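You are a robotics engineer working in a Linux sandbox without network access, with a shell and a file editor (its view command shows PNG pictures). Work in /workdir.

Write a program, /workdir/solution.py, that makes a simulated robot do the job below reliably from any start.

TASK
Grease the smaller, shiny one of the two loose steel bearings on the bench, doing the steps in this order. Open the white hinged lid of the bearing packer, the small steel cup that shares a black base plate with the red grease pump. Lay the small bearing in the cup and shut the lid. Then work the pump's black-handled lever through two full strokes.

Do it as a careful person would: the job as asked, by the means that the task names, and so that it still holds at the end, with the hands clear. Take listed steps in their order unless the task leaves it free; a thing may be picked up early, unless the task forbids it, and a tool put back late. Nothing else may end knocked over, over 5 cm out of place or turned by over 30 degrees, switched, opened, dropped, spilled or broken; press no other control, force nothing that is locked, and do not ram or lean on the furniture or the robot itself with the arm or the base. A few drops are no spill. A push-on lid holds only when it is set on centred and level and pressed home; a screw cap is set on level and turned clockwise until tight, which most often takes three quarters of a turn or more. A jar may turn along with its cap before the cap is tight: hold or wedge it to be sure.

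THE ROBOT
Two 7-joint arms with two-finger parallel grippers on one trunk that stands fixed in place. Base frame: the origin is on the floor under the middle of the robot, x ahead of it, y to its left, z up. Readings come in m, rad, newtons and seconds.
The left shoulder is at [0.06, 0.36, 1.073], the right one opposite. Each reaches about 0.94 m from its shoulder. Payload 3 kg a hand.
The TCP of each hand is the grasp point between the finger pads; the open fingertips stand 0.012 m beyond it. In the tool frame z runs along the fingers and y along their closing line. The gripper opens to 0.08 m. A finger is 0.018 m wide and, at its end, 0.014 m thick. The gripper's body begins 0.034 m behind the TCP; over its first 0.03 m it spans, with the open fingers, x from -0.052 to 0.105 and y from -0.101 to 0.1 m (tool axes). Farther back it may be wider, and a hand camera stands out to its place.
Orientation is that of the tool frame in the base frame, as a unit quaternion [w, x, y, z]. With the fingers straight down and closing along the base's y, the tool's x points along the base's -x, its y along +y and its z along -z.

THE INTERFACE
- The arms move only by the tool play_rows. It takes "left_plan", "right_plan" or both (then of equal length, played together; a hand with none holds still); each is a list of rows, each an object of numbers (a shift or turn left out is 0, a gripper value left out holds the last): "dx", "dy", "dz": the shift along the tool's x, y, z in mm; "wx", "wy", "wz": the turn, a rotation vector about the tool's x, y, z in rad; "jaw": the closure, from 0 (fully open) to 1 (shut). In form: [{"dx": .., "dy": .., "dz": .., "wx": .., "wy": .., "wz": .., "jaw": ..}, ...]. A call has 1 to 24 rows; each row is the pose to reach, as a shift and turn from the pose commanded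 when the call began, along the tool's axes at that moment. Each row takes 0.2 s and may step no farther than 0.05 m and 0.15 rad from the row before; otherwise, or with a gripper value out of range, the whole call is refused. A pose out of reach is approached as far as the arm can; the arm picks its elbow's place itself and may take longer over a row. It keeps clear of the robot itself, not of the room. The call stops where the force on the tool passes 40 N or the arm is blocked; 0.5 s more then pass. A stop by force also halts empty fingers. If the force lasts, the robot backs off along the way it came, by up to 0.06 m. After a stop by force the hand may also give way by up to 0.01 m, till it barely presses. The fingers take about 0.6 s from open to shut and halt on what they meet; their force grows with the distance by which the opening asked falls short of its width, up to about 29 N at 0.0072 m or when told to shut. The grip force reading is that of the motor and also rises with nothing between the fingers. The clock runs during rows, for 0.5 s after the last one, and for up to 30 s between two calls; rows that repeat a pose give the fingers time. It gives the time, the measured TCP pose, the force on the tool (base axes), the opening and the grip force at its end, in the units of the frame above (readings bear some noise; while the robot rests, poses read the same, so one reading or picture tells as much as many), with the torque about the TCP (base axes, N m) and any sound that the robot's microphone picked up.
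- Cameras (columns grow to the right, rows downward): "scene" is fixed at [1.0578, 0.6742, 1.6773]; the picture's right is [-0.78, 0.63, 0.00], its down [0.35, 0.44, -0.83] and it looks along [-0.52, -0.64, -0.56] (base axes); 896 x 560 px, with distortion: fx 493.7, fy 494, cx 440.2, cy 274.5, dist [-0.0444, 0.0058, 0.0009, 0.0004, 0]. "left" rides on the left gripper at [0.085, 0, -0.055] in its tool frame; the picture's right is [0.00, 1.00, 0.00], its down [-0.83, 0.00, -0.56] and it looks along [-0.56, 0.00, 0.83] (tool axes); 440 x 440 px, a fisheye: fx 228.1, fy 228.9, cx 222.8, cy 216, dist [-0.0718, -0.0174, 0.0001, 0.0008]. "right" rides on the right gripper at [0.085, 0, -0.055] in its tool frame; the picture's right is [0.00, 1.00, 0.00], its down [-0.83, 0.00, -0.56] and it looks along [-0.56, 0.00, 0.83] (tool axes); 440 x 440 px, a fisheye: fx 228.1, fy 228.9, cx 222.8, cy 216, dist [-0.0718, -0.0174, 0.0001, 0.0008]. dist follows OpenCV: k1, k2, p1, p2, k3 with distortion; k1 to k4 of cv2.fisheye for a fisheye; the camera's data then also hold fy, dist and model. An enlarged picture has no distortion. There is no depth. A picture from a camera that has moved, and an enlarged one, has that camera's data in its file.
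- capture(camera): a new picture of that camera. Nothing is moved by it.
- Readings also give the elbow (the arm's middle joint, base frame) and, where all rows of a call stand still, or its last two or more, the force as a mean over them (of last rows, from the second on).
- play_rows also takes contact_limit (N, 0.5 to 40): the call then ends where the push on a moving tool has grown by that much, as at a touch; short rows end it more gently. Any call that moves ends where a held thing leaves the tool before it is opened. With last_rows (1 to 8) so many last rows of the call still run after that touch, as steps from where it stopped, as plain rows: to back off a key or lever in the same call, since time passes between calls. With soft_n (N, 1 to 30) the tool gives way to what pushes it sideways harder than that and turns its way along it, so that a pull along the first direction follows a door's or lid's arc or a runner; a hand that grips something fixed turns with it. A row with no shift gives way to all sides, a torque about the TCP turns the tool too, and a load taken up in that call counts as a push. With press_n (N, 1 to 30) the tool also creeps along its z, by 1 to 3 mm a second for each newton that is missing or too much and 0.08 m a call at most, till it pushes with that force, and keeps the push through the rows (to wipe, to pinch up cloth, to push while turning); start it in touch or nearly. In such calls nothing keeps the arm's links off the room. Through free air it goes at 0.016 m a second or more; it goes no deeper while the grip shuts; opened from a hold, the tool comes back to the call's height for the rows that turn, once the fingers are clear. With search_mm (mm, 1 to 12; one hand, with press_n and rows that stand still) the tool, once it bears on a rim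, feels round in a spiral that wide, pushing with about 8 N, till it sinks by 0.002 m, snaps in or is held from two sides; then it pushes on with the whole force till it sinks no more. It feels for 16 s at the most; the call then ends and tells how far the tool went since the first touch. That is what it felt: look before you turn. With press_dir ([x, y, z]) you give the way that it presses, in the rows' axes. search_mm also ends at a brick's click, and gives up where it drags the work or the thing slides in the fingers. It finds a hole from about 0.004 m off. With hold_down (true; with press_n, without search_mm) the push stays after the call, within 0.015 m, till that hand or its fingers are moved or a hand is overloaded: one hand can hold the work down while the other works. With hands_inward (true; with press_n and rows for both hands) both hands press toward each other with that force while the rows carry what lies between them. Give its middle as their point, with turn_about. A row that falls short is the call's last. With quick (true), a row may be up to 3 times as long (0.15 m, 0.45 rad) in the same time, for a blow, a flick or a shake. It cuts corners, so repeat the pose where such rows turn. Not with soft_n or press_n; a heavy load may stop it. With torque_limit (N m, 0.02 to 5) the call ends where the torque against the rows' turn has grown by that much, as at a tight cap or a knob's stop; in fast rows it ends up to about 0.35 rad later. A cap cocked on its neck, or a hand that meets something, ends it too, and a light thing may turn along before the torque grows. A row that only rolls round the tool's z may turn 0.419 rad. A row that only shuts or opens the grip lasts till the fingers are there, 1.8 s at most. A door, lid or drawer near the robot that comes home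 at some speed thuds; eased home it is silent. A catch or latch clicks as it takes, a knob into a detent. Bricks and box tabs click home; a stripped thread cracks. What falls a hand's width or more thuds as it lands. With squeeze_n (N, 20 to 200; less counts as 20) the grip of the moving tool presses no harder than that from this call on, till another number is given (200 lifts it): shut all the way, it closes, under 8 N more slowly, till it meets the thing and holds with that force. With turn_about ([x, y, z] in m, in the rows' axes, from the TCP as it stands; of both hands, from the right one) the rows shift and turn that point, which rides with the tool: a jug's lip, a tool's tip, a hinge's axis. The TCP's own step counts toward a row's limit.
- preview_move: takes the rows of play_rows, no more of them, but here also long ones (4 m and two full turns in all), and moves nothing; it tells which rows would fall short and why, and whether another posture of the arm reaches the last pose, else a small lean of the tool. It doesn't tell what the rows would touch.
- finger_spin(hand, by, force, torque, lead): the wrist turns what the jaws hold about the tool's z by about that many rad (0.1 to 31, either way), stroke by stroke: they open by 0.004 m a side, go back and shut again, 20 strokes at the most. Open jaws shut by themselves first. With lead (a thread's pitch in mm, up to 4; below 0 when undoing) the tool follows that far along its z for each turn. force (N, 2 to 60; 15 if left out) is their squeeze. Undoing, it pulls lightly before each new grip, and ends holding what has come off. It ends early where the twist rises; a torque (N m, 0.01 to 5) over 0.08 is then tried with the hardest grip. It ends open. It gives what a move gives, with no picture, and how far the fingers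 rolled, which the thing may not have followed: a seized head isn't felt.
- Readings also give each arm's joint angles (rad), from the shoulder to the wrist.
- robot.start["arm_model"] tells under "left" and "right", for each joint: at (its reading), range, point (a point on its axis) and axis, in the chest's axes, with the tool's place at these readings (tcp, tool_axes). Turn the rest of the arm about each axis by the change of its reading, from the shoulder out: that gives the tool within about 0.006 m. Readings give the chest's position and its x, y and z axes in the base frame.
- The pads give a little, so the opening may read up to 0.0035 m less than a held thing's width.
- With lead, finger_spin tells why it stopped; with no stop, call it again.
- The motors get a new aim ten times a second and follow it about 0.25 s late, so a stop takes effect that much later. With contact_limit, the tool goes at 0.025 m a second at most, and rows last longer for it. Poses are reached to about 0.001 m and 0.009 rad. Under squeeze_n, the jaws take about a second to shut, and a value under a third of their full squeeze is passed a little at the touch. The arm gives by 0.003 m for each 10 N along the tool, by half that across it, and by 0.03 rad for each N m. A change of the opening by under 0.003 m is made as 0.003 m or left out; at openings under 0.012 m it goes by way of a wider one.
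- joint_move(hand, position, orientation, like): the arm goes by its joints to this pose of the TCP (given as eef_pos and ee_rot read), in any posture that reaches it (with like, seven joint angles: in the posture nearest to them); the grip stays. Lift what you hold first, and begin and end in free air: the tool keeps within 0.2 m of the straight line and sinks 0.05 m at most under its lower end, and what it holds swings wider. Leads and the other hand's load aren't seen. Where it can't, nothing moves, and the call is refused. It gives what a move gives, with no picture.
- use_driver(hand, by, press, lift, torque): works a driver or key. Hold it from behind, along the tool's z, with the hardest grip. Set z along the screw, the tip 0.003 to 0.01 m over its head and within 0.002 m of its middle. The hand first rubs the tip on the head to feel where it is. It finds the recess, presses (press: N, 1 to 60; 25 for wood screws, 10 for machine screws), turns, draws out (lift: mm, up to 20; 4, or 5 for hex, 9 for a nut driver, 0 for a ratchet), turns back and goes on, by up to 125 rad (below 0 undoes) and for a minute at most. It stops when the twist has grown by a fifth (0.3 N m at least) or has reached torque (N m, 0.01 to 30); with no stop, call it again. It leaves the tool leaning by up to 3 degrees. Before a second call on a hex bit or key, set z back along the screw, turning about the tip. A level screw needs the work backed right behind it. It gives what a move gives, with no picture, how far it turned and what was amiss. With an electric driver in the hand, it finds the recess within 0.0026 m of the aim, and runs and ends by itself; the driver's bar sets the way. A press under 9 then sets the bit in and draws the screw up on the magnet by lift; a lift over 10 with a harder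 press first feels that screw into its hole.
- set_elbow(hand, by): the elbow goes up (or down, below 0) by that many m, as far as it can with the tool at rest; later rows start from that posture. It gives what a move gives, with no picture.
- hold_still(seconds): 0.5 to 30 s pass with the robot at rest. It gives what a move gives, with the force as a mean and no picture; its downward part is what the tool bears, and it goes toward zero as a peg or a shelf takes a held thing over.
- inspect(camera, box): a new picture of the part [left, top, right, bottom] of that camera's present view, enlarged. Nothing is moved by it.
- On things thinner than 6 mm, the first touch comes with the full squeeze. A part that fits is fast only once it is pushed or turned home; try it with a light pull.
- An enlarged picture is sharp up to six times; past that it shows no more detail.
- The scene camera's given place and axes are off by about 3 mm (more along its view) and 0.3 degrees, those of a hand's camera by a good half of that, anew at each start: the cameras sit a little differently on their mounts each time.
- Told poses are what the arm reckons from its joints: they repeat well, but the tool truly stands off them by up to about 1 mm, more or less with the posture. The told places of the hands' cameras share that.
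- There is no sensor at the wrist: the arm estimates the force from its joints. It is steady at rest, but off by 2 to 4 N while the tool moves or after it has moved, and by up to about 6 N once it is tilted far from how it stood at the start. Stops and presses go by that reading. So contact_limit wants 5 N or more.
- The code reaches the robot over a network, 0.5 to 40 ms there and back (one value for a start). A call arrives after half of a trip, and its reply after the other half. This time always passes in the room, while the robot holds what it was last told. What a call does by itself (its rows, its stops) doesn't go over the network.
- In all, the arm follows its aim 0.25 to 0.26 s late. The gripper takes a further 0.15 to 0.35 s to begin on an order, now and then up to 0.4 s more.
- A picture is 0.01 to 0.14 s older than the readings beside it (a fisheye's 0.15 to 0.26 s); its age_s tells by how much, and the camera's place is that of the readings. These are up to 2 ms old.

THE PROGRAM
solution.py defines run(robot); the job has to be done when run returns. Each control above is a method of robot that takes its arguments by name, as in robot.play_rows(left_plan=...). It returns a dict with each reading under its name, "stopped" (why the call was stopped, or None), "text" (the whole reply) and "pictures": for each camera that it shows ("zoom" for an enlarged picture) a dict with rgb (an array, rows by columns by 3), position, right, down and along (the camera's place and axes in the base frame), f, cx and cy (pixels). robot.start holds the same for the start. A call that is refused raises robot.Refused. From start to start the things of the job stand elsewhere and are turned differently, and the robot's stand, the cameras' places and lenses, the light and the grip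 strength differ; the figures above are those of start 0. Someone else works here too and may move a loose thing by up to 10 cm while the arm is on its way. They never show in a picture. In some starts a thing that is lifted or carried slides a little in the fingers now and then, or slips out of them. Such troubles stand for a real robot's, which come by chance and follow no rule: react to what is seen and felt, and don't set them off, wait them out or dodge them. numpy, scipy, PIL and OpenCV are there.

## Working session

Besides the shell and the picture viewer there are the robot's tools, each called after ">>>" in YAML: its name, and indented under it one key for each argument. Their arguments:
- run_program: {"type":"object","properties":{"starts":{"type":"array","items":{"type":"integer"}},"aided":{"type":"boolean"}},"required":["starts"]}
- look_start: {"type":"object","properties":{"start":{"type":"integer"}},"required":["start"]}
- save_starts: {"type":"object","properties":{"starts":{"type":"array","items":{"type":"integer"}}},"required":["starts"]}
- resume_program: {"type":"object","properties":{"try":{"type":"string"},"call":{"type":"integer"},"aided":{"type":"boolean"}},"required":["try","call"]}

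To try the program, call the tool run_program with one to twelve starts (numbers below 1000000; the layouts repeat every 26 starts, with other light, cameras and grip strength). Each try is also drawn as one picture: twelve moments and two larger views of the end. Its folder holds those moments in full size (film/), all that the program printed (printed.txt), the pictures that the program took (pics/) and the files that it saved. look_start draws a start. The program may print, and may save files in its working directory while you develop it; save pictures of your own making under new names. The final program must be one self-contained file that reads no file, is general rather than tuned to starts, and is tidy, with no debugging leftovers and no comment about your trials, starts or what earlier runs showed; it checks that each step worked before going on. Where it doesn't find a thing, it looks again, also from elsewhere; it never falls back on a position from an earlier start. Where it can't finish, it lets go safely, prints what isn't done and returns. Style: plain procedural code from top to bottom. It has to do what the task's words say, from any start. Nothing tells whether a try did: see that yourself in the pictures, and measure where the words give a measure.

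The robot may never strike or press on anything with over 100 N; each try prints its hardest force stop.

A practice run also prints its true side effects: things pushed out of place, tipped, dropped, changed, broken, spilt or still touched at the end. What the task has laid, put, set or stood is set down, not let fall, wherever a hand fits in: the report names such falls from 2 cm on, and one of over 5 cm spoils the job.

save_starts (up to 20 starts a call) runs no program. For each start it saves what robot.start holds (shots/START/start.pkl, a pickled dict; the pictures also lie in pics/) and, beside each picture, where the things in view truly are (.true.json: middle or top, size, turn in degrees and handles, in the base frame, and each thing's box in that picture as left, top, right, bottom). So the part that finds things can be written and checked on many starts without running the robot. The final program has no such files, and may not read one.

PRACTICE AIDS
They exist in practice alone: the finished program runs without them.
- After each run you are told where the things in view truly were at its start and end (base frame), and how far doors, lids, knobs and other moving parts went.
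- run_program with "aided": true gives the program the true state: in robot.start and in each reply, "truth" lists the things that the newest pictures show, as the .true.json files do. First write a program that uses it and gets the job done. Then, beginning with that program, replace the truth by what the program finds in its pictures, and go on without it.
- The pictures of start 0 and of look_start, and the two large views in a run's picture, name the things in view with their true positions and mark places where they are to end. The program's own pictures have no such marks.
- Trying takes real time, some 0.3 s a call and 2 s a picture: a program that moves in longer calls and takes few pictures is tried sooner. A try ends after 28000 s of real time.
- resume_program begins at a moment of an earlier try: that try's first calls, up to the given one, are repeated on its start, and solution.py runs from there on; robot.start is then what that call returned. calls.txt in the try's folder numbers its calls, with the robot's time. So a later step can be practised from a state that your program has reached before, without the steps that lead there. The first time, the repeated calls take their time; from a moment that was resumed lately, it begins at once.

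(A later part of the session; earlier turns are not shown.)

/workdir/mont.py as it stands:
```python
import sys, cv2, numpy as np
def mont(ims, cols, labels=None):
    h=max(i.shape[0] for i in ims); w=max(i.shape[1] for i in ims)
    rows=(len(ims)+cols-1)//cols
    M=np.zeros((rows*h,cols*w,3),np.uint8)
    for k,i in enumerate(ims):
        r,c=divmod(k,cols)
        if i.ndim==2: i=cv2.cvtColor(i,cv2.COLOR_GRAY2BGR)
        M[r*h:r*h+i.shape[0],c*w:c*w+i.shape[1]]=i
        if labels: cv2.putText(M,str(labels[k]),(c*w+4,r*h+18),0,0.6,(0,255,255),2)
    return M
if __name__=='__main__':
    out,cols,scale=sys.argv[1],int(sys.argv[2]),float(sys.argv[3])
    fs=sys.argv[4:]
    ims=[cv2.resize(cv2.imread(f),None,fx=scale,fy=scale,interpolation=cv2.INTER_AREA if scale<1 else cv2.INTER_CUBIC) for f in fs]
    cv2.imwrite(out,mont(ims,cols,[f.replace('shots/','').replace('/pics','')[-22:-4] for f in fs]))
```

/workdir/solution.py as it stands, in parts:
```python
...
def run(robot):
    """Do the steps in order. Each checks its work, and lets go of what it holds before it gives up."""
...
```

>>> run_program:
  starts: [132,133,137,138,139,143,145,147,148,149,150,152]

```text
start 132: the program ran to its end; ended at 164 s after 108 calls; force stops 0; side effects: none; picture: runs/026_start132/film.png
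truly, at the start (base frame, m): bearing packer lid middle [0.797, 0.07, 0.974], turned to -0.0 degrees (shut 0.0, open 105.0); wheel bearing middle [0.793, 0.28, 0.907], turned 163.0 degrees; packer cup top [0.8, 0.07, 0.95], turned -90.0 degrees; grease pump lever middle [0.703, -0.06, 1.172], turned to -0.0 degrees (shut 0.0, open 30.0)
truly, at the end (base frame, m): bearing packer lid middle [0.797, 0.07, 0.974], turned to -0.0 degrees (shut 0.0, open 105.0); packer cup top [0.8, 0.07, 0.95], turned -90.0 degrees; grease pump lever middle [0.703, -0.06, 1.172], turned to -0.0 degrees (shut 0.0, open 30.0)
truly, parts that move: bearing packer lid turns from 0 (shut) to 105 (open) degrees: -0 at the start, -0 to 105 on the way, -0 at the end; grease pump lever turns from 0 (shut) to 30 (open) degrees: -0 at the start, -0 to 30 on the way, -0 at the end; bearing heater switch turns from 0 (shut) to 50 (open) degrees: -0 at the start, -0 to -0 on the way, -0 at the end; plug drawer slides from 0 (shut) to 312 (open) mm: 0 at the start, 0 to 0 on the way, 0 at the end; tire pump handle slides from 0 (shut) to 150 (open) mm: -0 at the start, -0 to -0 on the way, -0 at the end; exhaust fan switch turns from 0 (shut) to 50 (open) degrees: -0 at the start, -0 to -0 on the way, -0 at the end
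The bearing is greased.

start 133: the program ran to its end; ended at 166 s after 109 calls; force stops 0; side effects: none; picture: runs/026_start133/film.png
truly, at the start (base frame, m): bearing packer lid middle [0.747, 0.02, 0.974], turned to -0.0 degrees (shut 0.0, open 105.0); wheel bearing middle [0.779, 0.182, 0.907], turned 87.0 degrees; packer cup top [0.75, 0.02, 0.95], turned -90.0 degrees; grease pump lever middle [0.653, -0.11, 1.172], turned to -0.0 degrees (shut 0.0, open 30.0)
truly, at the end (base frame, m): bearing packer lid middle [0.747, 0.02, 0.974], turned to -0.0 degrees (shut 0.0, open 105.0); packer cup top [0.75, 0.02, 0.95], turned -90.0 degrees; grease pump lever middle [0.653, -0.11, 1.172], turned to -0.0 degrees (shut 0.0, open 30.0)
truly, parts that move: bearing packer lid turns from 0 (shut) to 105 (open) degrees: -0 at the start, -0 to 105 on the way, -0 at the end; grease pump lever turns from 0 (shut) to 30 (open) degrees: -0 at the start, -0 to 30 on the way, -0 at the end; bearing heater switch turns from 0 (shut) to 50 (open) degrees: -0 at the start, -0 to -0 on the way, -0 at the end; plug drawer slides from 0 (shut) to 312 (open) mm: 0 at the start, 0 to 0 on the way, 0 at the end; spray bottle trigger turns from 0 (shut) to 20 (open) degrees: -0 at the start, -0 to -0 on the way, -0 at the end; tire pump handle slides from 0 (shut) to 150 (open) mm: -0 at the start, -0 to -0 on the way, -0 at the end; exhaust fan switch turns from 0 (shut) to 50 (open) degrees: -0 at the start, -0 to -0 on the way, -0 at the end
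The bearing is greased.

start 137: the program ran to its end; ended at 182 s after 129 calls; force stops 0; side effects: none; picture: runs/026_start137/film.png
truly, at the start (base frame, m): bearing packer lid middle [0.747, 0.07, 0.974], turned to -0.0 degrees (shut 0.0, open 105.0); wheel bearing middle [0.623, 0.102, 0.907], turned -102.0 degrees; packer cup top [0.75, 0.07, 0.95], turned -90.0 degrees; grease pump lever middle [0.653, -0.06, 1.172], turned to -0.0 degrees (shut 0.0, open 30.0); fuel bottle cap middle [0.69, -0.34, 1.089], turned -90.0 degrees
truly, at the end (base frame, m): bearing packer lid middle [0.747, 0.07, 0.974], turned to -0.0 degrees (shut 0.0, open 105.0); packer cup top [0.75, 0.07, 0.95], turned -90.0 degrees; grease pump lever middle [0.653, -0.06, 1.172], turned to -0.0 degrees (shut 0.0, open 30.0); fuel bottle cap middle [0.69, -0.34, 1.089], turned -90.0 degrees
truly, parts that move: bearing packer lid turns from 0 (shut) to 105 (open) degrees: -0 at the start, -0 to 105 on the way, -0 at the end; grease pump lever turns from 0 (shut) to 30 (open) degrees: -0 at the start, -0 to 30 on the way, -0 at the end; bearing heater switch turns from 0 (shut) to 50 (open) degrees: -0 at the start, -0 to -0 on the way, -0 at the end; plug drawer slides from 0 (shut) to 312 (open) mm: 0 at the start, 0 to 0 on the way, 0 at the end; spray bottle trigger turns from 0 (shut) to 20 (open) degrees: -0 at the start, -0 to -0 on the way, -0 at the end; tire pump handle slides from 0 (shut) to 150 (open) mm: -0 at the start, -0 to -0 on the way, -0 at the end; exhaust fan switch turns from 0 (shut) to 50 (open) degrees: -0 at the start, -0 to -0 on the way, -0 at the end
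The bearing is greased.

start 138: the program ran to its end; ended at 189 s after 131 calls; force stops 0; side effects: none; picture: runs/026_start138/film.png
truly, at the start (base frame, m): bearing packer lid middle [0.747, 0.02, 0.974], turned to -0.0 degrees (shut 0.0, open 105.0); wheel bearing middle [0.722, 0.203, 0.907], turned 15.0 degrees; packer cup top [0.75, 0.02, 0.95], turned -90.0 degrees; grease pump lever middle [0.653, -0.11, 1.172], turned to -0.0 degrees (shut 0.0, open 30.0)
truly, at the end (base frame, m): bearing packer lid middle [0.747, 0.02, 0.974], turned to -0.0 degrees (shut 0.0, open 105.0); packer cup top [0.75, 0.02, 0.95], turned -90.0 degrees; grease pump lever middle [0.653, -0.11, 1.172], turned to -0.0 degrees (shut 0.0, open 30.0)
truly, parts that move: bearing packer lid turns from 0 (shut) to 105 (open) degrees: -0 at the start, -0 to 105 on the way, -0 at the end; grease pump lever turns from 0 (shut) to 30 (open) degrees: -0 at the start, -0 to 30 on the way, -0 at the end; bearing heater switch turns from 0 (shut) to 50 (open) degrees: -0 at the start, -0 to -0 on the way, -0 at the end; plug drawer slides from 0 (shut) to 312 (open) mm: 0 at the start, 0 to 0 on the way, 0 at the end; spray bottle trigger turns from 0 (shut) to 20 (open) degrees: -0 at the start, -0 to -0 on the way, -0 at the end; tire pump handle slides from 0 (shut) to 150 (open) mm: -0 at the start, -0 to -0 on the way, -0 at the end; exhaust fan switch turns from 0 (shut) to 50 (open) degrees: -0 at the start, -0 to -0 on the way, -0 at the end
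The bearing is greased.

start 139: the program ran to its end; ended at 161 s after 105 calls; force stops 1, the hardest at 40 N; side effects: none; picture: runs/026_start139/film.png
truly, at the start (base frame, m): bearing packer lid middle [0.747, 0.07, 0.974], turned to -0.0 degrees (shut 0.0, open 105.0); wheel bearing middle [0.817, 0.242, 0.907], turned 9.0 degrees; packer cup top [0.75, 0.07, 0.95], turned -90.0 degrees; grease pump lever middle [0.653, -0.06, 1.172], turned to -0.0 degrees (shut 0.0, open 30.0)
truly, at the end (base frame, m): bearing packer lid middle [0.747, 0.07, 0.974], turned to -0.0 degrees (shut 0.0, open 105.0); packer cup top [0.75, 0.07, 0.95], turned -90.0 degrees; grease pump lever middle [0.653, -0.06, 1.172], turned to -0.0 degrees (shut 0.0, open 30.0)
truly, parts that move: bearing packer lid turns from 0 (shut) to 105 (open) degrees: -0 at the start, -0 to 105 on the way, -0 at the end; grease pump lever turns from 0 (shut) to 30 (open) degrees: -0 at the start, -0 to 30 on the way, -0 at the end; bearing heater switch turns from 0 (shut) to 50 (open) degrees: -0 at the start, -0 to -0 on the way, -0 at the end; plug drawer slides from 0 (shut) to 312 (open) mm: 0 at the start, 0 to 0 on the way, 0 at the end; spray bottle trigger turns from 0 (shut) to 20 (open) degrees: -0 at the start, -0 to -0 on the way, -0 at the end; tire pump handle slides from 0 (shut) to 150 (open) mm: -0 at the start, -0 to -0 on the way, -0 at the end; exhaust fan switch turns from 0 (shut) to 50 (open) degrees: -0 at the start, -0 to -0 on the way, -0 at the end
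The bearing is greased.

start 143: the program ran to its end; ended at 170 s after 109 calls; force stops 1, the hardest at 40 N; side effects: none; picture: runs/026_start143/film.png
truly, at the start (base frame, m): bearing packer lid middle [0.797, 0.12, 0.974], turned to -0.0 degrees (shut 0.0, open 105.0); wheel bearing middle [0.784, 0.308, 0.907], turned -48.0 degrees; packer cup top [0.8, 0.12, 0.95], turned -90.0 degrees; grease pump lever middle [0.703, -0.01, 1.172], turned to -0.0 degrees (shut 0.0, open 30.0)
truly, at the end (base frame, m): bearing packer lid middle [0.797, 0.12, 0.974], turned to -0.0 degrees (shut 0.0, open 105.0); packer cup top [0.8, 0.12, 0.95], turned -90.0 degrees; grease pump lever middle [0.703, -0.01, 1.172], turned to -0.0 degrees (shut 0.0, open 30.0)
truly, parts that move: bearing packer lid turns from 0 (shut) to 105 (open) degrees: -0 at the start, -0 to 105 on the way, -0 at the end; grease pump lever turns from 0 (shut) to 30 (open) degrees: -0 at the start, -0 to 30 on the way, -0 at the end; bearing heater switch turns from 0 (shut) to 50 (open) degrees: -0 at the start, -0 to -0 on the way, -0 at the end; plug drawer slides from 0 (shut) to 312 (open) mm: 0 at the start, 0 to 0 on the way, 0 at the end; spray bottle trigger turns from 0 (shut) to 20 (open) degrees: -0 at the start, -0 to -0 on the way, -0 at the end; tire pump handle slides from 0 (shut) to 150 (open) mm: -0 at the start, -0 to -0 on the way, -0 at the end; exhaust fan switch turns from 0 (shut) to 50 (open) degrees: -0 at the start, -0 to -0 on the way, -0 at the end
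The bearing is greased.

start 145: the program ran to its end; ended at 162 s after 108 calls; force stops 0; side effects: none; picture: runs/026_start145/film.png
truly, at the start (base frame, m): bearing packer lid middle [0.797, 0.07, 0.974], turned to -0.0 degrees (shut 0.0, open 105.0); wheel bearing middle [0.815, 0.279, 0.907], turned -75.0 degrees; packer cup top [0.8, 0.07, 0.95], turned -90.0 degrees; grease pump lever middle [0.703, -0.06, 1.172], turned to -0.0 degrees (shut 0.0, open 30.0)
truly, at the end (base frame, m): bearing packer lid middle [0.797, 0.07, 0.974], turned to -0.0 degrees (shut 0.0, open 105.0); packer cup top [0.8, 0.07, 0.95], turned -90.0 degrees; grease pump lever middle [0.703, -0.06, 1.172], turned to -0.0 degrees (shut 0.0, open 30.0)
truly, parts that move: bearing packer lid turns from 0 (shut) to 105 (open) degrees: -0 at the start, -0 to 105 on the way, -0 at the end; grease pump lever turns from 0 (shut) to 30 (open) degrees: -0 at the start, -0 to 30 on the way, -0 at the end; bearing heater switch turns from 0 (shut) to 50 (open) degrees: -0 at the start, -0 to -0 on the way, -0 at the end; plug drawer slides from 0 (shut) to 312 (open) mm: 0 at the start, 0 to 0 on the way, 0 at the end; spray bottle trigger turns from 0 (shut) to 20 (open) degrees: -0 at the start, -0 to -0 on the way, -0 at the end; tire pump handle slides from 0 (shut) to 150 (open) mm: -0 at the start, -0 to -0 on the way, -0 at the end; exhaust fan switch turns from 0 (shut) to 50 (open) degrees: -0 at the start, -0 to -0 on the way, -0 at the end
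The bearing is greased.

start 147: the program ran to its end; ended at 188 s after 129 calls; force stops 0; side effects: none; picture: runs/026_start147/film.png
truly, at the start (base frame, m): bearing packer lid middle [0.797, 0.07, 0.974], turned to -0.0 degrees (shut 0.0, open 105.0); wheel bearing middle [0.704, 0.272, 0.907], turned -81.0 degrees; packer cup top [0.8, 0.07, 0.95], turned -90.0 degrees; grease pump lever middle [0.703, -0.06, 1.172], turned to -0.0 degrees (shut 0.0, open 30.0)
truly, at the end (base frame, m): bearing packer lid middle [0.797, 0.07, 0.974], turned to -0.0 degrees (shut 0.0, open 105.0); packer cup top [0.8, 0.07, 0.95], turned -90.0 degrees; grease pump lever middle [0.703, -0.06, 1.172], turned to -0.0 degrees (shut 0.0, open 30.0)
truly, parts that move: bearing packer lid turns from 0 (shut) to 105 (open) degrees: -0 at the start, -0 to 105 on the way, -0 at the end; grease pump lever turns from 0 (shut) to 30 (open) degrees: -0 at the start, -0 to 30 on the way, -0 at the end; bearing heater switch turns from 0 (shut) to 50 (open) degrees: -0 at the start, -0 to -0 on the way, -0 at the end; plug drawer slides from 0 (shut) to 312 (open) mm: 0 at the start, 0 to 0 on the way, 0 at the end; spray bottle trigger turns from 0 (shut) to 20 (open) degrees: -0 at the start, -0 to -0 on the way, -0 at the end; tire pump handle slides from 0 (shut) to 150 (open) mm: -0 at the start, -0 to -0 on the way, -0 at the end; exhaust fan switch turns from 0 (shut) to 50 (open) degrees: -0 at the start, -0 to -0 on the way, -0 at the end
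The bearing is greased.

start 148: the program ran to its end; ended at 235 s after 170 calls; force stops 1, the hardest at 40 N; side effects: none; picture: runs/026_start148/film.png
truly, at the start (base frame, m): bearing packer lid middle [0.797, 0.07, 0.974], turned to -0.0 degrees (shut 0.0, open 105.0); wheel bearing middle [0.656, 0.382, 0.907], turned 73.0 degrees; packer cup top [0.8, 0.07, 0.95], turned -90.0 degrees; grease pump lever middle [0.703, -0.06, 1.172], turned to -0.0 degrees (shut 0.0, open 30.0)
truly, at the end (base frame, m): bearing packer lid middle [0.797, 0.07, 0.974], turned to -0.0 degrees (shut 0.0, open 105.0); packer cup top [0.8, 0.07, 0.95], turned -90.0 degrees; grease pump lever middle [0.703, -0.06, 1.172], turned to -0.0 degrees (shut 0.0, open 30.0)
truly, parts that move: bearing packer lid turns from 0 (shut) to 105 (open) degrees: -0 at the start, -0 to 105 on the way, -0 at the end; grease pump lever turns from 0 (shut) to 30 (open) degrees: -0 at the start, -0 to 30 on the way, -0 at the end; bearing heater switch turns from 0 (shut) to 50 (open) degrees: -0 at the start, -0 to -0 on the way, -0 at the end; plug drawer slides from 0 (shut) to 312 (open) mm: 0 at the start, 0 to 0 on the way, 0 at the end; spray bottle trigger turns from 0 (shut) to 20 (open) degrees: -0 at the start, -0 to -0 on the way, -0 at the end; tire pump handle slides from 0 (shut) to 150 (open) mm: -0 at the start, -0 to -0 on the way, -0 at the end; gasket drawer slides from 0 (shut) to 312 (open) mm: 0 at the start, 0 to 0 on the way, 0 at the end; jack pump handle turns from 0 (shut) to 30 (open) degrees: -0 at the start, -0 to -0 on the way, -0 at the end
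The bearing is greased.

start 149: the program ran to its end; ended at 199 s after 133 calls; force stops 0; side effects: none; picture: runs/026_start149/film.png
truly, at the start (base frame, m): bearing packer lid middle [0.797, 0.07, 0.974], turned to -0.0 degrees (shut 0.0, open 105.0); wheel bearing middle [0.755, 0.266, 0.907], turned -92.0 degrees; packer cup top [0.8, 0.07, 0.95], turned -90.0 degrees; grease pump lever middle [0.703, -0.06, 1.172], turned to -0.0 degrees (shut 0.0, open 30.0)
truly, at the end (base frame, m): bearing packer lid middle [0.797, 0.07, 0.974], turned to -0.0 degrees (shut 0.0, open 105.0); packer cup top [0.8, 0.07, 0.95], turned -90.0 degrees; grease pump lever middle [0.703, -0.06, 1.172], turned to -0.0 degrees (shut 0.0, open 30.0)
truly, parts that move: bearing packer lid turns from 0 (shut) to 105 (open) degrees: -0 at the start, -0 to 105 on the way, -0 at the end; grease pump lever turns from 0 (shut) to 30 (open) degrees: -0 at the start, -0 to 30 on the way, -0 at the end; bearing heater switch turns from 0 (shut) to 50 (open) degrees: -0 at the start, -0 to -0 on the way, -0 at the end; plug drawer slides from 0 (shut) to 312 (open) mm: 0 at the start, 0 to 0 on the way, 0 at the end; tire pump handle slides from 0 (shut) to 150 (open) mm: -0 at the start, -0 to -0 on the way, -0 at the end; exhaust fan switch turns from 0 (shut) to 50 (open) degrees: -0 at the start, -0 to -0 on the way, -0 at the end
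The bearing is greased.

start 150: the program ran to its end; ended at 195 s after 137 calls; force stops 0; side effects: none; picture: runs/026_start150/film.png
truly, at the start (base frame, m): bearing packer lid middle [0.847, 0.07, 0.974], turned to -0.0 degrees (shut 0.0, open 105.0); wheel bearing middle [0.698, 0.396, 0.907], turned 175.0 degrees; packer cup top [0.85, 0.07, 0.95], turned -90.0 degrees; grease pump lever middle [0.753, -0.06, 1.172], turned to -0.0 degrees (shut 0.0, open 30.0)
truly, at the end (base frame, m): bearing packer lid middle [0.847, 0.07, 0.974], turned to -0.0 degrees (shut 0.0, open 105.0); packer cup top [0.85, 0.07, 0.95], turned -90.0 degrees; grease pump lever middle [0.753, -0.06, 1.172], turned to -0.0 degrees (shut 0.0, open 30.0)
truly, parts that move: bearing packer lid turns from 0 (shut) to 105 (open) degrees: -0 at the start, -0 to 105 on the way, -0 at the end; grease pump lever turns from 0 (shut) to 30 (open) degrees: -0 at the start, -0 to 30 on the way, -0 at the end; bearing heater switch turns from 0 (shut) to 50 (open) degrees: -0 at the start, -0 to -0 on the way, -0 at the end; plug drawer slides from 0 (shut) to 312 (open) mm: 0 at the start, 0 to 0 on the way, 0 at the end; tire pump handle slides from 0 (shut) to 150 (open) mm: -0 at the start, -0 to -0 on the way, -0 at the end; spray bottle trigger turns from 0 (shut) to 20 (open) degrees: -0 at the start, -0 to -0 on the way, -0 at the end; gasket drawer slides from 0 (shut) to 312 (open) mm: 0 at the start, 0 to 0 on the way, 0 at the end; exhaust fan switch turns from 0 (shut) to 50 (open) degrees: -0 at the start, -0 to -0 on the way, -0 at the end
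The bearing is greased.

start 152: the program ran to its end; ended at 166 s after 110 calls; force stops 0; side effects: none; picture: runs/026_start152/film.png
truly, at the start (base frame, m): bearing packer lid middle [0.797, 0.02, 0.974], turned to -0.0 degrees (shut 0.0, open 105.0); wheel bearing middle [0.707, 0.286, 0.907], turned 156.0 degrees; packer cup top [0.8, 0.02, 0.95], turned -90.0 degrees; grease pump lever middle [0.703, -0.11, 1.172], turned to -0.0 degrees (shut 0.0, open 30.0)
truly, at the end (base frame, m): bearing packer lid middle [0.797, 0.02, 0.974], turned to -0.0 degrees (shut 0.0, open 105.0); wheel bearing middle [0.803, 0.019, 0.957], turned 141.0 degrees; packer cup top [0.8, 0.02, 0.95], turned -90.0 degrees; grease pump lever middle [0.703, -0.11, 1.172], turned to -0.0 degrees (shut 0.0, open 30.0)
truly, parts that move: bearing packer lid turns from 0 (shut) to 105 (open) degrees: -0 at the start, -0 to 105 on the way, -0 at the end; grease pump lever turns from 0 (shut) to 30 (open) degrees: -0 at the start, -0 to 30 on the way, -0 at the end; bearing heater switch turns from 0 (shut) to 50 (open) degrees: -0 at the start, -0 to -0 on the way, -0 at the end; plug drawer slides from 0 (shut) to 312 (open) mm: 0 at the start, 0 to 0 on the way, 0 at the end; spray bottle trigger turns from 0 (shut) to 20 (open) degrees: -0 at the start, -0 to -0 on the way, -0 at the end; tire pump handle slides from 0 (shut) to 150 (open) mm: -0 at the start, -0 to -0 on the way, -0 at the end; gasket drawer slides from 0 (shut) to 312 (open) mm: 0 at the start, 0 to 0 on the way, 0 at the end; exhaust fan switch turns from 0 (shut) to 50 (open) degrees: -0 at the start, -0 to -0 on the way, -0 at the end
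The bearing is greased.
```

>>> run_program:
  starts: [154,155,153,179,134,160]

```text
start 154: the program ran to its end; ended at 175 s after 113 calls; force stops 0; side effects: none; picture: runs/027_start154/film.png
truly, at the start (base frame, m): bearing packer lid middle [0.797, 0.07, 0.974], turned to -0.0 degrees (shut 0.0, open 105.0); wheel bearing middle [0.666, 0.096, 0.907], turned 45.0 degrees; packer cup top [0.8, 0.07, 0.95], turned -90.0 degrees; grease pump lever middle [0.703, -0.06, 1.172], turned to -0.0 degrees (shut 0.0, open 30.0)
truly, at the end (base frame, m): bearing packer lid middle [0.797, 0.07, 0.974], turned to -0.0 degrees (shut 0.0, open 105.0); packer cup top [0.8, 0.07, 0.95], turned -90.0 degrees; grease pump lever middle [0.703, -0.06, 1.172], turned to -0.0 degrees (shut 0.0, open 30.0)
truly, parts that move: bearing packer lid turns from 0 (shut) to 105 (open) degrees: -0 at the start, -0 to 105 on the way, -0 at the end; grease pump lever turns from 0 (shut) to 30 (open) degrees: -0 at the start, -0 to 30 on the way, -0 at the end; bearing heater switch turns from 0 (shut) to 50 (open) degrees: -0 at the start, -0 to -0 on the way, -0 at the end; plug drawer slides from 0 (shut) to 312 (open) mm: 0 at the start, 0 to 0 on the way, 0 at the end; spray bottle trigger turns from 0 (shut) to 20 (open) degrees: -0 at the start, -0 to -0 on the way, -0 at the end; exhaust fan switch turns from 0 (shut) to 50 (open) degrees: -0 at the start, -0 to -0 on the way, -0 at the end
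The bearing is greased.

start 155: the program ran to its end; ended at 213 s after 148 calls; force stops 1, the hardest at 40 N; side effects: none; picture: runs/027_start155/film.png
truly, at the start (base frame, m): bearing packer lid middle [0.797, 0.12, 0.974], turned to -0.0 degrees (shut 0.0, open 105.0); wheel bearing middle [0.724, 0.329, 0.907], turned -56.0 degrees; packer cup top [0.8, 0.12, 0.95], turned -90.0 degrees; grease pump lever middle [0.703, -0.01, 1.172], turned to -0.0 degrees (shut 0.0, open 30.0)
truly, at the end (base frame, m): bearing packer lid middle [0.797, 0.12, 0.974], turned to -0.0 degrees (shut 0.0, open 105.0); packer cup top [0.8, 0.12, 0.95], turned -90.0 degrees; grease pump lever middle [0.703, -0.01, 1.172], turned to -0.0 degrees (shut 0.0, open 30.0)
truly, parts that move: bearing packer lid turns from 0 (shut) to 105 (open) degrees: -0 at the start, -0 to 105 on the way, -0 at the end; grease pump lever turns from 0 (shut) to 30 (open) degrees: -0 at the start, -0 to 30 on the way, -0 at the end; bearing heater switch turns from 0 (shut) to 50 (open) degrees: -0 at the start, -0 to -0 on the way, -0 at the end; plug drawer slides from 0 (shut) to 312 (open) mm: 0 at the start, 0 to 0 on the way, 0 at the end; spray bottle trigger turns from 0 (shut) to 20 (open) degrees: -0 at the start, -0 to -0 on the way, -0 at the end; tire pump handle slides from 0 (shut) to 150 (open) mm: -0 at the start, -0 to -0 on the way, -0 at the end; exhaust fan switch turns from 0 (shut) to 50 (open) degrees: -0 at the start, -0 to -0 on the way, -0 at the end
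The bearing is greased.

start 153: the program ran to its end; ended at 155 s after 105 calls; force stops 1, the hardest at 40 N; side effects: none; picture: runs/027_start153/film.png
truly, at the start (base frame, m): bearing packer lid middle [0.684, -0.514, 0.974], turned to -0.0 degrees (shut 0.0, open 105.0); wheel bearing middle [0.771, -0.377, 0.907], turned -171.0 degrees; packer cup top [0.686, -0.516, 0.95], turned -135.0 degrees; grease pump lever middle [0.525, -0.54, 1.172], turned to -0.0 degrees (shut 0.0, open 30.0)
truly, at the end (base frame, m): bearing packer lid middle [0.684, -0.514, 0.974], turned to -0.0 degrees (shut 0.0, open 105.0); wheel bearing middle [0.688, -0.516, 0.957], turned 144.0 degrees; packer cup top [0.686, -0.516, 0.95], turned -135.0 degrees; grease pump lever middle [0.525, -0.54, 1.172], turned to -0.0 degrees (shut 0.0, open 30.0)
truly, parts that move: bearing packer lid turns from 0 (shut) to 105 (open) degrees: -0 at the start, -0 to 105 on the way, -0 at the end; grease pump lever turns from 0 (shut) to 30 (open) degrees: -0 at the start, -0 to 30 on the way, -0 at the end; bearing heater switch turns from 0 (shut) to 50 (open) degrees: -0 at the start, -0 to -0 on the way, -0 at the end; plug drawer slides from 0 (shut) to 312 (open) mm: 0 at the start, 0 to 0 on the way, 0 at the end; spray bottle trigger turns from 0 (shut) to 20 (open) degrees: -0 at the start, -0 to -0 on the way, -0 at the end; tire pump handle slides from 0 (shut) to 150 (open) mm: -0 at the start, -0 to -0 on the way, -0 at the end
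The bearing is greased.

start 179: the program ran to its end; ended at 159 s after 102 calls; force stops 0; side effects: none; picture: runs/027_start179/film.png
truly, at the start (base frame, m): bearing packer lid middle [0.684, -0.514, 0.974], turned to -0.0 degrees (shut 0.0, open 105.0); wheel bearing middle [0.771, -0.377, 0.907], turned -171.0 degrees; packer cup top [0.686, -0.516, 0.95], turned -135.0 degrees; grease pump lever middle [0.526, -0.54, 1.172], turned to -0.0 degrees (shut 0.0, open 30.0)
truly, at the end (base frame, m): bearing packer lid middle [0.684, -0.514, 0.974], turned to -0.0 degrees (shut 0.0, open 105.0); wheel bearing middle [0.686, -0.517, 0.957], turned 159.0 degrees; packer cup top [0.686, -0.516, 0.95], turned -135.0 degrees; grease pump lever middle [0.526, -0.54, 1.172], turned to -0.0 degrees (shut 0.0, open 30.0)
truly, parts that move: bearing packer lid turns from 0 (shut) to 105 (open) degrees: -0 at the start, -0 to 105 on the way, -0 at the end; grease pump lever turns from 0 (shut) to 30 (open) degrees: -0 at the start, -0 to 30 on the way, -0 at the end; plug drawer slides from 0 (shut) to 312 (open) mm: 0 at the start, 0 to 0 on the way, 0 at the end; bearing heater switch turns from 0 (shut) to 50 (open) degrees: -0 at the start, -0 to -0 on the way, -0 at the end; spray bottle trigger turns from 0 (shut) to 20 (open) degrees: -0 at the start, -0 to -0 on the way, -0 at the end; tire pump handle slides from 0 (shut) to 150 (open) mm: -0 at the start, -0 to -0 on the way, -0 at the end
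The bearing is greased.

start 134: the program ran to its end; ended at 180 s after 110 calls; force stops 1, the hardest at 40 N; side effects: none; picture: runs/027_start134/film.png
truly, at the start (base frame, m): bearing packer lid middle [0.747, 0.07, 0.974], turned to -0.0 degrees (shut 0.0, open 105.0); wheel bearing middle [0.851, 0.325, 0.907], turned 85.0 degrees; packer cup top [0.75, 0.07, 0.95], turned -90.0 degrees; grease pump lever middle [0.653, -0.06, 1.172], turned to -0.0 degrees (shut 0.0, open 30.0); fuel bottle cap middle [0.69, -0.34, 1.089], turned -90.0 degrees
truly, at the end (base frame, m): bearing packer lid middle [0.747, 0.07, 0.974], turned to -0.0 degrees (shut 0.0, open 105.0); packer cup top [0.75, 0.07, 0.95], turned -90.0 degrees; grease pump lever middle [0.653, -0.06, 1.172], turned to -0.0 degrees (shut 0.0, open 30.0); fuel bottle cap middle [0.69, -0.34, 1.089], turned -90.0 degrees
truly, parts that move: bearing packer lid turns from 0 (shut) to 105 (open) degrees: -0 at the start, -0 to 105 on the way, -0 at the end; grease pump lever turns from 0 (shut) to 30 (open) degrees: -0 at the start, -0 to 30 on the way, -0 at the end; bearing heater switch turns from 0 (shut) to 50 (open) degrees: -0 at the start, -0 to -0 on the way, -0 at the end; plug drawer slides from 0 (shut) to 312 (open) mm: 0 at the start, 0 to 0 on the way, 0 at the end; spray bottle trigger turns from 0 (shut) to 20 (open) degrees: -0 at the start, -0 to -0 on the way, -0 at the end; tire pump handle slides from 0 (shut) to 150 (open) mm: -0 at the start, -0 to -0 on the way, -0 at the end; exhaust fan switch turns from 0 (shut) to 50 (open) degrees: -0 at the start, -0 to -0 on the way, -0 at the end
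The bearing is greased.

start 160: the program ran to its end; ended at 164 s after 107 calls; force stops 0; side effects: none; picture: runs/027_start160/film.png
truly, at the start (base frame, m): bearing packer lid middle [0.747, 0.07, 0.974], turned to -0.0 degrees (shut 0.0, open 105.0); wheel bearing middle [0.851, 0.325, 0.907], turned 85.0 degrees; packer cup top [0.75, 0.07, 0.95], turned -90.0 degrees; grease pump lever middle [0.653, -0.06, 1.172], turned to -0.0 degrees (shut 0.0, open 30.0); fuel bottle cap middle [0.69, -0.34, 1.089], turned -90.0 degrees
truly, at the end (base frame, m): bearing packer lid middle [0.747, 0.07, 0.974], turned to -0.0 degrees (shut 0.0, open 105.0); packer cup top [0.75, 0.07, 0.95], turned -90.0 degrees; grease pump lever middle [0.653, -0.06, 1.172], turned to -0.0 degrees (shut 0.0, open 30.0); fuel bottle cap middle [0.69, -0.34, 1.089], turned -90.0 degrees
truly, parts that move: bearing packer lid turns from 0 (shut) to 105 (open) degrees: -0 at the start, -0 to 105 on the way, -0 at the end; grease pump lever turns from 0 (shut) to 30 (open) degrees: -0 at the start, -0 to 30 on the way, -0 at the end; bearing heater switch turns from 0 (shut) to 50 (open) degrees: -0 at the start, -0 to -0 on the way, -0 at the end; plug drawer slides from 0 (shut) to 312 (open) mm: 0 at the start, 0 to 0 on the way, 0 at the end; spray bottle trigger turns from 0 (shut) to 20 (open) degrees: -0 at the start, -0 to -0 on the way, -0 at the end; tire pump handle slides from 0 (shut) to 150 (open) mm: -0 at the start, -0 to -0 on the way, -0 at the end; exhaust fan switch turns from 0 (shut) to 50 (open) degrees: -0 at the start, -0 to -0 on the way, -0 at the end
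The bearing is greased.
```

```bash
cd /workdir && cmp solution.py final_v2.py && fs=""; for d in runs/02[67]_start*; do fs="$fs $(ls $d/pics/*.png | tail -2 | head -1)"; done; python3 mont.py view/cup026.png 6 0.55 $fs
python3 - <<'E'
import glob,subprocess,os
fs=[]
for d in sorted(glob.glob('runs/02[467]_start*')):
    P=sorted(glob.glob(d+'/pics/*.png'))[3:]
    seq=''.join(os.path.basename(p)[4] for p in P)
    L=[l.split() for l in open(d+'/calls.txt')]; T=[float(l[1]) for l in L if l[0].isdigit()]; K=[l[3] for l in L if l[0].isdigit()]
    last=max(i for i,k in enumerate(K) if k=='capture')
    tail=' '.join(f"{K[i][0]}{T[i]-T[i-1]:.1f}" for i in range(last+1,len(K)))
    print(d[5:],seq,'|',tail)
    sc=[i for i,p in enumerate(P) if 'scene' in p]
    if not d.startswith('runs/024'): fs+=[P[i-1] for i in sc[1:]]
subprocess.run(['python3','mont.py','view/retries.png','5','0.6',*fs]); print(fs)
E
```

```text
024_start104 llllslrlllllll | j4.9 p1.1 j1.7 j1.0 p3.5 p1.5 p3.7 p1.3 p1.3 p1.3 p1.3 p1.4 p1.3 p1.3 p1.3 p1.3 p3.9 p3.7 p1.3 p1.3 p1.4 p1.3 p1.3 p1.3 p1.3 p1.3 p1.3 p3.9 p1.6 p1.9 j3.0 j1.7
024_start105 llllslrlllllll | j4.7 p0.9 j1.6 p3.5 p1.3 p3.8 p1.3 p1.3 p1.3 p1.3 p1.4 p1.3 p1.3 p1.3 p1.3 p4.0 p3.7 p1.4 p1.4 p1.3 p1.3 p1.3 p1.3 p1.4 p1.3 p1.3 p3.9 p1.6 p1.9 j1.6
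024_start108 llllslrlllllll | j4.1 p1.1 j1.4 p3.6 p1.5 p3.7 p1.3 p1.3 p1.3 p1.3 p1.3 p1.3 p1.3 p1.4 p3.9 p3.7 p1.3 p1.3 p1.3 p1.3 p1.3 p1.3 p1.3 p1.3 p3.8 p1.5 p1.9 j1.5
024_start109 llllslrlllllllll | j4.7 p1.1 j2.4 p3.7 p1.3 p3.7 p1.3 p1.3 p1.3 p1.3 p1.3 p1.3 p1.3 p1.4 p1.3 p3.9 p3.7 p1.3 p1.3 p1.4 p1.3 p1.3 p1.4 p1.3 p1.3 p0.9 p3.7 p1.6 p1.7 j2.3
024_start110 llllslrlllllll | j2.1 j4.6 p1.1 j2.0 p3.5 p1.4 p3.7 p1.3 p1.3 p1.3 p1.3 p1.4 p1.3 p1.3 p1.3 p1.3 p1.4 p3.9 p3.7 p1.3 p1.4 p1.3 p1.3 p1.3 p1.3 p1.3 p1.3 p1.4 p1.3 p3.9 p1.6 p1.9 j2.1
024_start114 llllslrlllllll | j4.5 p1.2 j2.7 p3.5 p1.3 p3.8 p1.3 p1.3 p1.4 p1.3 p1.3 p1.4 p1.3 p1.3 p3.9 p3.8 p1.3 p1.3 p1.4 p1.3 p1.3 p1.4 p1.3 p1.3 p4.0 p2.5 p1.7 j2.0
024_start115 llllslrlllllll | j4.6 p1.2 j1.8 p3.5 p1.3 p3.8 p1.3 p1.3 p1.3 p1.4 p1.3 p1.3 p1.4 p1.3 p1.3 p4.0 p3.7 p1.3 p1.3 p1.4 p1.3 p1.3 p1.4 p1.3 p1.3 p3.7 p1.6 p1.9 j1.8
024_start116 llllslrllllslrllllslrllllslrlllllslrlllllll | j5.0 j1.2 p1.1 j2.1 p3.5 p1.5 p3.7 p1.3 p1.4 p1.3 p1.3 p1.3 p1.3 p1.3 p1.3 p1.4 p1.3 p3.9 p3.7 p1.4 p1.3 p1.3 p1.3 p1.3 p1.3 p1.3 p1.4 p1.3 p1.3 p3.9 p1.5 p2.0 j2.2
024_start118 llllslrlllllslrlllllll | j4.0 p1.0 j1.6 p3.6 p1.1 p3.7 p1.4 p1.3 p1.4 p1.3 p1.3 p1.4 p1.3 p1.4 p1.3 p1.4 p3.9 p3.7 p1.4 p1.3 p1.4 p1.3 p1.4 p1.3 p1.3 p1.4 p1.3 p1.4 p3.9 p1.8 p1.9 j1.8
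024_start120 llllslrlllllll | j4.5 p1.1 j1.5 j1.0 p3.5 p1.3 p3.7 p1.4 p1.3 p1.3 p1.3 p1.3 p1.4 p1.3 p1.3 p3.7 p3.8 p1.3 p1.3 p1.3 p1.3 p1.4 p1.3 p1.3 p3.7 p1.8 p1.9 j1.8
024_start125 llllslrlllllll | j4.4 p1.1 j2.1 p3.5 p1.8 p3.7 p1.3 p1.3 p1.3 p1.3 p1.3 p1.4 p1.3 p1.3 p1.3 p4.0 p3.8 p1.3 p1.3 p1.3 p1.3 p1.3 p1.3 p1.3 p1.4 p1.3 p3.9 p1.7 p1.9 j2.1
024_start127 rrrrslrrrrrrrr | p1.1 j1.3 j2.3 j1.7 p3.5 p1.3 p3.8 p1.3 p1.3 p1.3 p1.4 p1.3 p1.3 p1.3 p1.4 p1.3 p3.9 p3.8 p1.3 p1.3 p1.3 p1.4 p1.3 p1.3 p1.4 p1.3 p1.3 p4.0 p1.5 p1.9 j4.3 j0.9
026_start132 llllslrlllllll | j4.2 p1.1 j1.9 p3.5 p1.3 p3.7 p1.3 p1.3 p1.3 p1.4 p1.3 p1.3 p1.3 p1.3 p1.3 p4.0 p3.7 p1.3 p1.3 p1.3 p1.4 p1.3 p1.3 p1.3 p1.3 p3.8 p1.5 p1.9 j1.9
026_start133 llllslrlllllll | j4.3 p1.1 j1.8 p3.6 p1.3 p3.7 p1.4 p1.3 p1.3 p1.4 p1.3 p1.3 p1.4 p1.3 p3.9 p3.8 p1.3 p1.3 p1.4 p1.3 p1.3 p1.4 p1.3 p1.4 p3.7 p1.8 p1.9 j2.5
026_start137 llllslrlllslrlllllll | j4.3 p1.1 j1.5 j1.0 p3.6 p1.1 p3.7 p1.3 p1.3 p1.4 p1.3 p1.5 p1.3 p1.4 p1.3 p1.3 p4.0 p3.8 p1.3 p1.3 p1.4 p1.3 p1.3 p1.3 p1.4 p1.3 p1.3 p3.9 p1.6 p1.7 j1.7 j0.9
026_start138 llllslrllllslrlllllll | j4.4 p1.0 j1.4 p3.5 p1.6 p3.7 p1.3 p1.3 p1.3 p1.3 p1.4 p1.3 p1.3 p1.3 p1.3 p4.0 p3.7 p1.3 p1.3 p1.4 p1.3 p1.3 p1.3 p1.3 p1.3 p1.4 p3.9 p1.7 p2.0 j1.4
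026_start139 llllslrlllllll | j4.0 p1.1 j1.8 p3.5 p1.4 p3.7 p1.4 p1.3 p1.4 p1.3 p1.4 p1.3 p1.4 p1.3 p1.0 p3.8 p3.7 p1.4 p1.3 p1.4 p1.3 p1.4 p1.3 p1.4 p3.7 p1.6 p1.9 j2.5
026_start143 llllslrlllllll | j4.7 p0.9 j1.9 p3.6 p1.5 p3.7 p1.3 p1.3 p1.4 p1.3 p1.3 p1.3 p1.3 p1.4 p1.3 p1.3 p3.9 p3.8 p1.4 p1.3 p1.3 p1.3 p1.4 p1.3 p1.3 p1.3 p1.4 p0.9 p3.7 p1.8 p1.9 j1.8
026_start145 llllslrlllllll | j4.8 p1.1 j1.9 p3.5 p1.1 p3.7 p1.3 p1.3 p1.4 p1.3 p1.3 p1.3 p1.3 p1.5 p1.3 p1.4 p3.9 p3.7 p1.3 p1.3 p1.3 p1.3 p1.3 p1.4 p1.3 p1.3 p1.3 p1.3 p3.9 p1.6 p1.9 j2.0
026_start147 llllslrlllslrlllllll | j4.8 p1.1 j1.9 p3.5 p1.7 p3.8 p1.3 p1.3 p1.3 p1.3 p1.4 p1.3 p1.3 p1.3 p1.3 p1.4 p3.9 p3.8 p1.3 p1.3 p1.3 p1.3 p1.4 p1.3 p1.3 p1.3 p1.3 p1.4 p3.9 p1.6 p1.9 j2.5
026_start148 llllslrlllslrllllslrllllslrlllllll | j4.4 p0.9 j1.7 p3.6 p1.5 p3.7 p1.3 p1.3 p1.3 p1.3 p1.4 p1.3 p1.3 p1.3 p1.3 p3.9 p3.8 p1.3 p1.3 p1.3 p1.3 p1.4 p1.3 p1.3 p1.1 p3.7 p1.5 p1.9 j2.4
026_start149 llllslrllllslrlllllll | j4.5 p1.2 j1.9 p3.6 p1.3 p3.8 p1.3 p1.3 p1.4 p1.3 p1.3 p1.4 p1.3 p1.3 p1.4 p3.9 p3.7 p1.4 p1.3 p1.3 p1.4 p1.3 p1.3 p1.4 p1.3 p1.3 p1.4 p3.9 p1.5 p2.0 j2.1
026_start150 llllslrllllllslrlllllll | j4.4 p1.1 j1.9 p3.5 p1.3 p3.7 p1.4 p1.3 p1.3 p1.3 p1.3 p1.3 p1.3 p1.3 p3.8 p3.7 p1.3 p1.3 p1.3 p1.3 p1.3 p1.4 p1.4 p1.3 p3.7 p1.7 p1.8 j2.0
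026_start152 llllslrlllllll | j4.8 p1.1 j1.7 p3.5 p1.5 p3.8 p1.3 p1.3 p1.3 p1.3 p1.3 p1.3 p1.3 p1.3 p1.3 p3.9 p3.9 p1.3 p1.3 p1.3 p1.4 p1.3 p1.3 p1.3 p1.3 p1.3 p3.9 p1.7 p1.9 j1.8
027_start134 llllslrlllllll | j4.2 p1.1 j2.2 p3.6 p1.5 p4.0 p1.3 p1.3 p1.4 p1.3 p1.4 p1.3 p1.4 p1.3 p0.8 p3.7 p3.8 p1.3 p1.4 p1.3 p1.4 p1.3 p1.3 p3.8 p2.9 p1.9 j1.7 j1.0
027_start153 rrrrslrrrrrrrr | p1.3 j1.3 j1.4 j1.0 p3.5 p1.3 p3.8 p1.3 p1.4 p1.3 p1.3 p1.3 p1.4 p1.3 p0.8 p3.8 p3.7 p1.3 p1.4 p1.3 p1.3 p1.4 p1.3 p3.7 p1.8 p1.9 j4.0 j0.9
027_start154 llllslrlllllllll | j4.3 p1.2 j1.8 p3.6 p1.1 p3.7 p1.4 p1.3 p1.3 p1.3 p1.4 p1.3 p1.3 p1.3 p3.8 p3.7 p1.3 p1.3 p1.4 p1.3 p1.3 p1.3 p1.4 p1.3 p3.7 p1.6 p1.9 j2.7
027_start155 llllslrllllslrllllslrlllllll | j4.3 p1.1 j1.8 p3.5 p1.3 p3.7 p1.4 p1.3 p1.3 p1.3 p1.3 p1.3 p1.3 p1.2 p3.7 p3.7 p1.3 p1.4 p1.4 p1.3 p1.3 p1.3 p3.7 p2.0 p1.9 j1.7
027_start160 llllslrlllllll | j4.5 p1.1 j1.6 p3.5 p1.3 p3.7 p1.4 p1.3 p1.3 p1.3 p1.3 p1.4 p1.3 p1.3 p1.3 p4.0 p3.7 p1.3 p1.3 p1.4 p1.3 p1.3 p1.3 p1.3 p1.4 p1.3 p3.9 p1.6 p1.9 j1.5
027_start179 rrrrslrrrrrrrr | p1.3 j1.3 j1.5 p3.5 p1.4 p3.7 p1.3 p1.4 p1.3 p1.4 p1.3 p1.3 p1.3 p1.4 p3.7 p3.8 p1.3 p1.3 p1.4 p1.3 p1.4 p1.3 p1.3 p1.4 p3.7 p1.6 p1.9 j4.2
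['runs/026_start137/pics/057_left.png', 'runs/026_start138/pics/063_left.png', 'runs/026_start147/pics/055_left.png', 'runs/026_start148/pics/055_left.png', 'runs/026_start148/pics/083_left.png', 'runs/026_start148/pics/110_left.png', 'runs/026_start149/pics/061_left.png', 'runs/026_start150/pics/068_left.png', 'runs/027_start155/pics/060_left.png', 'runs/027_start155/pics/087_left.png']
```

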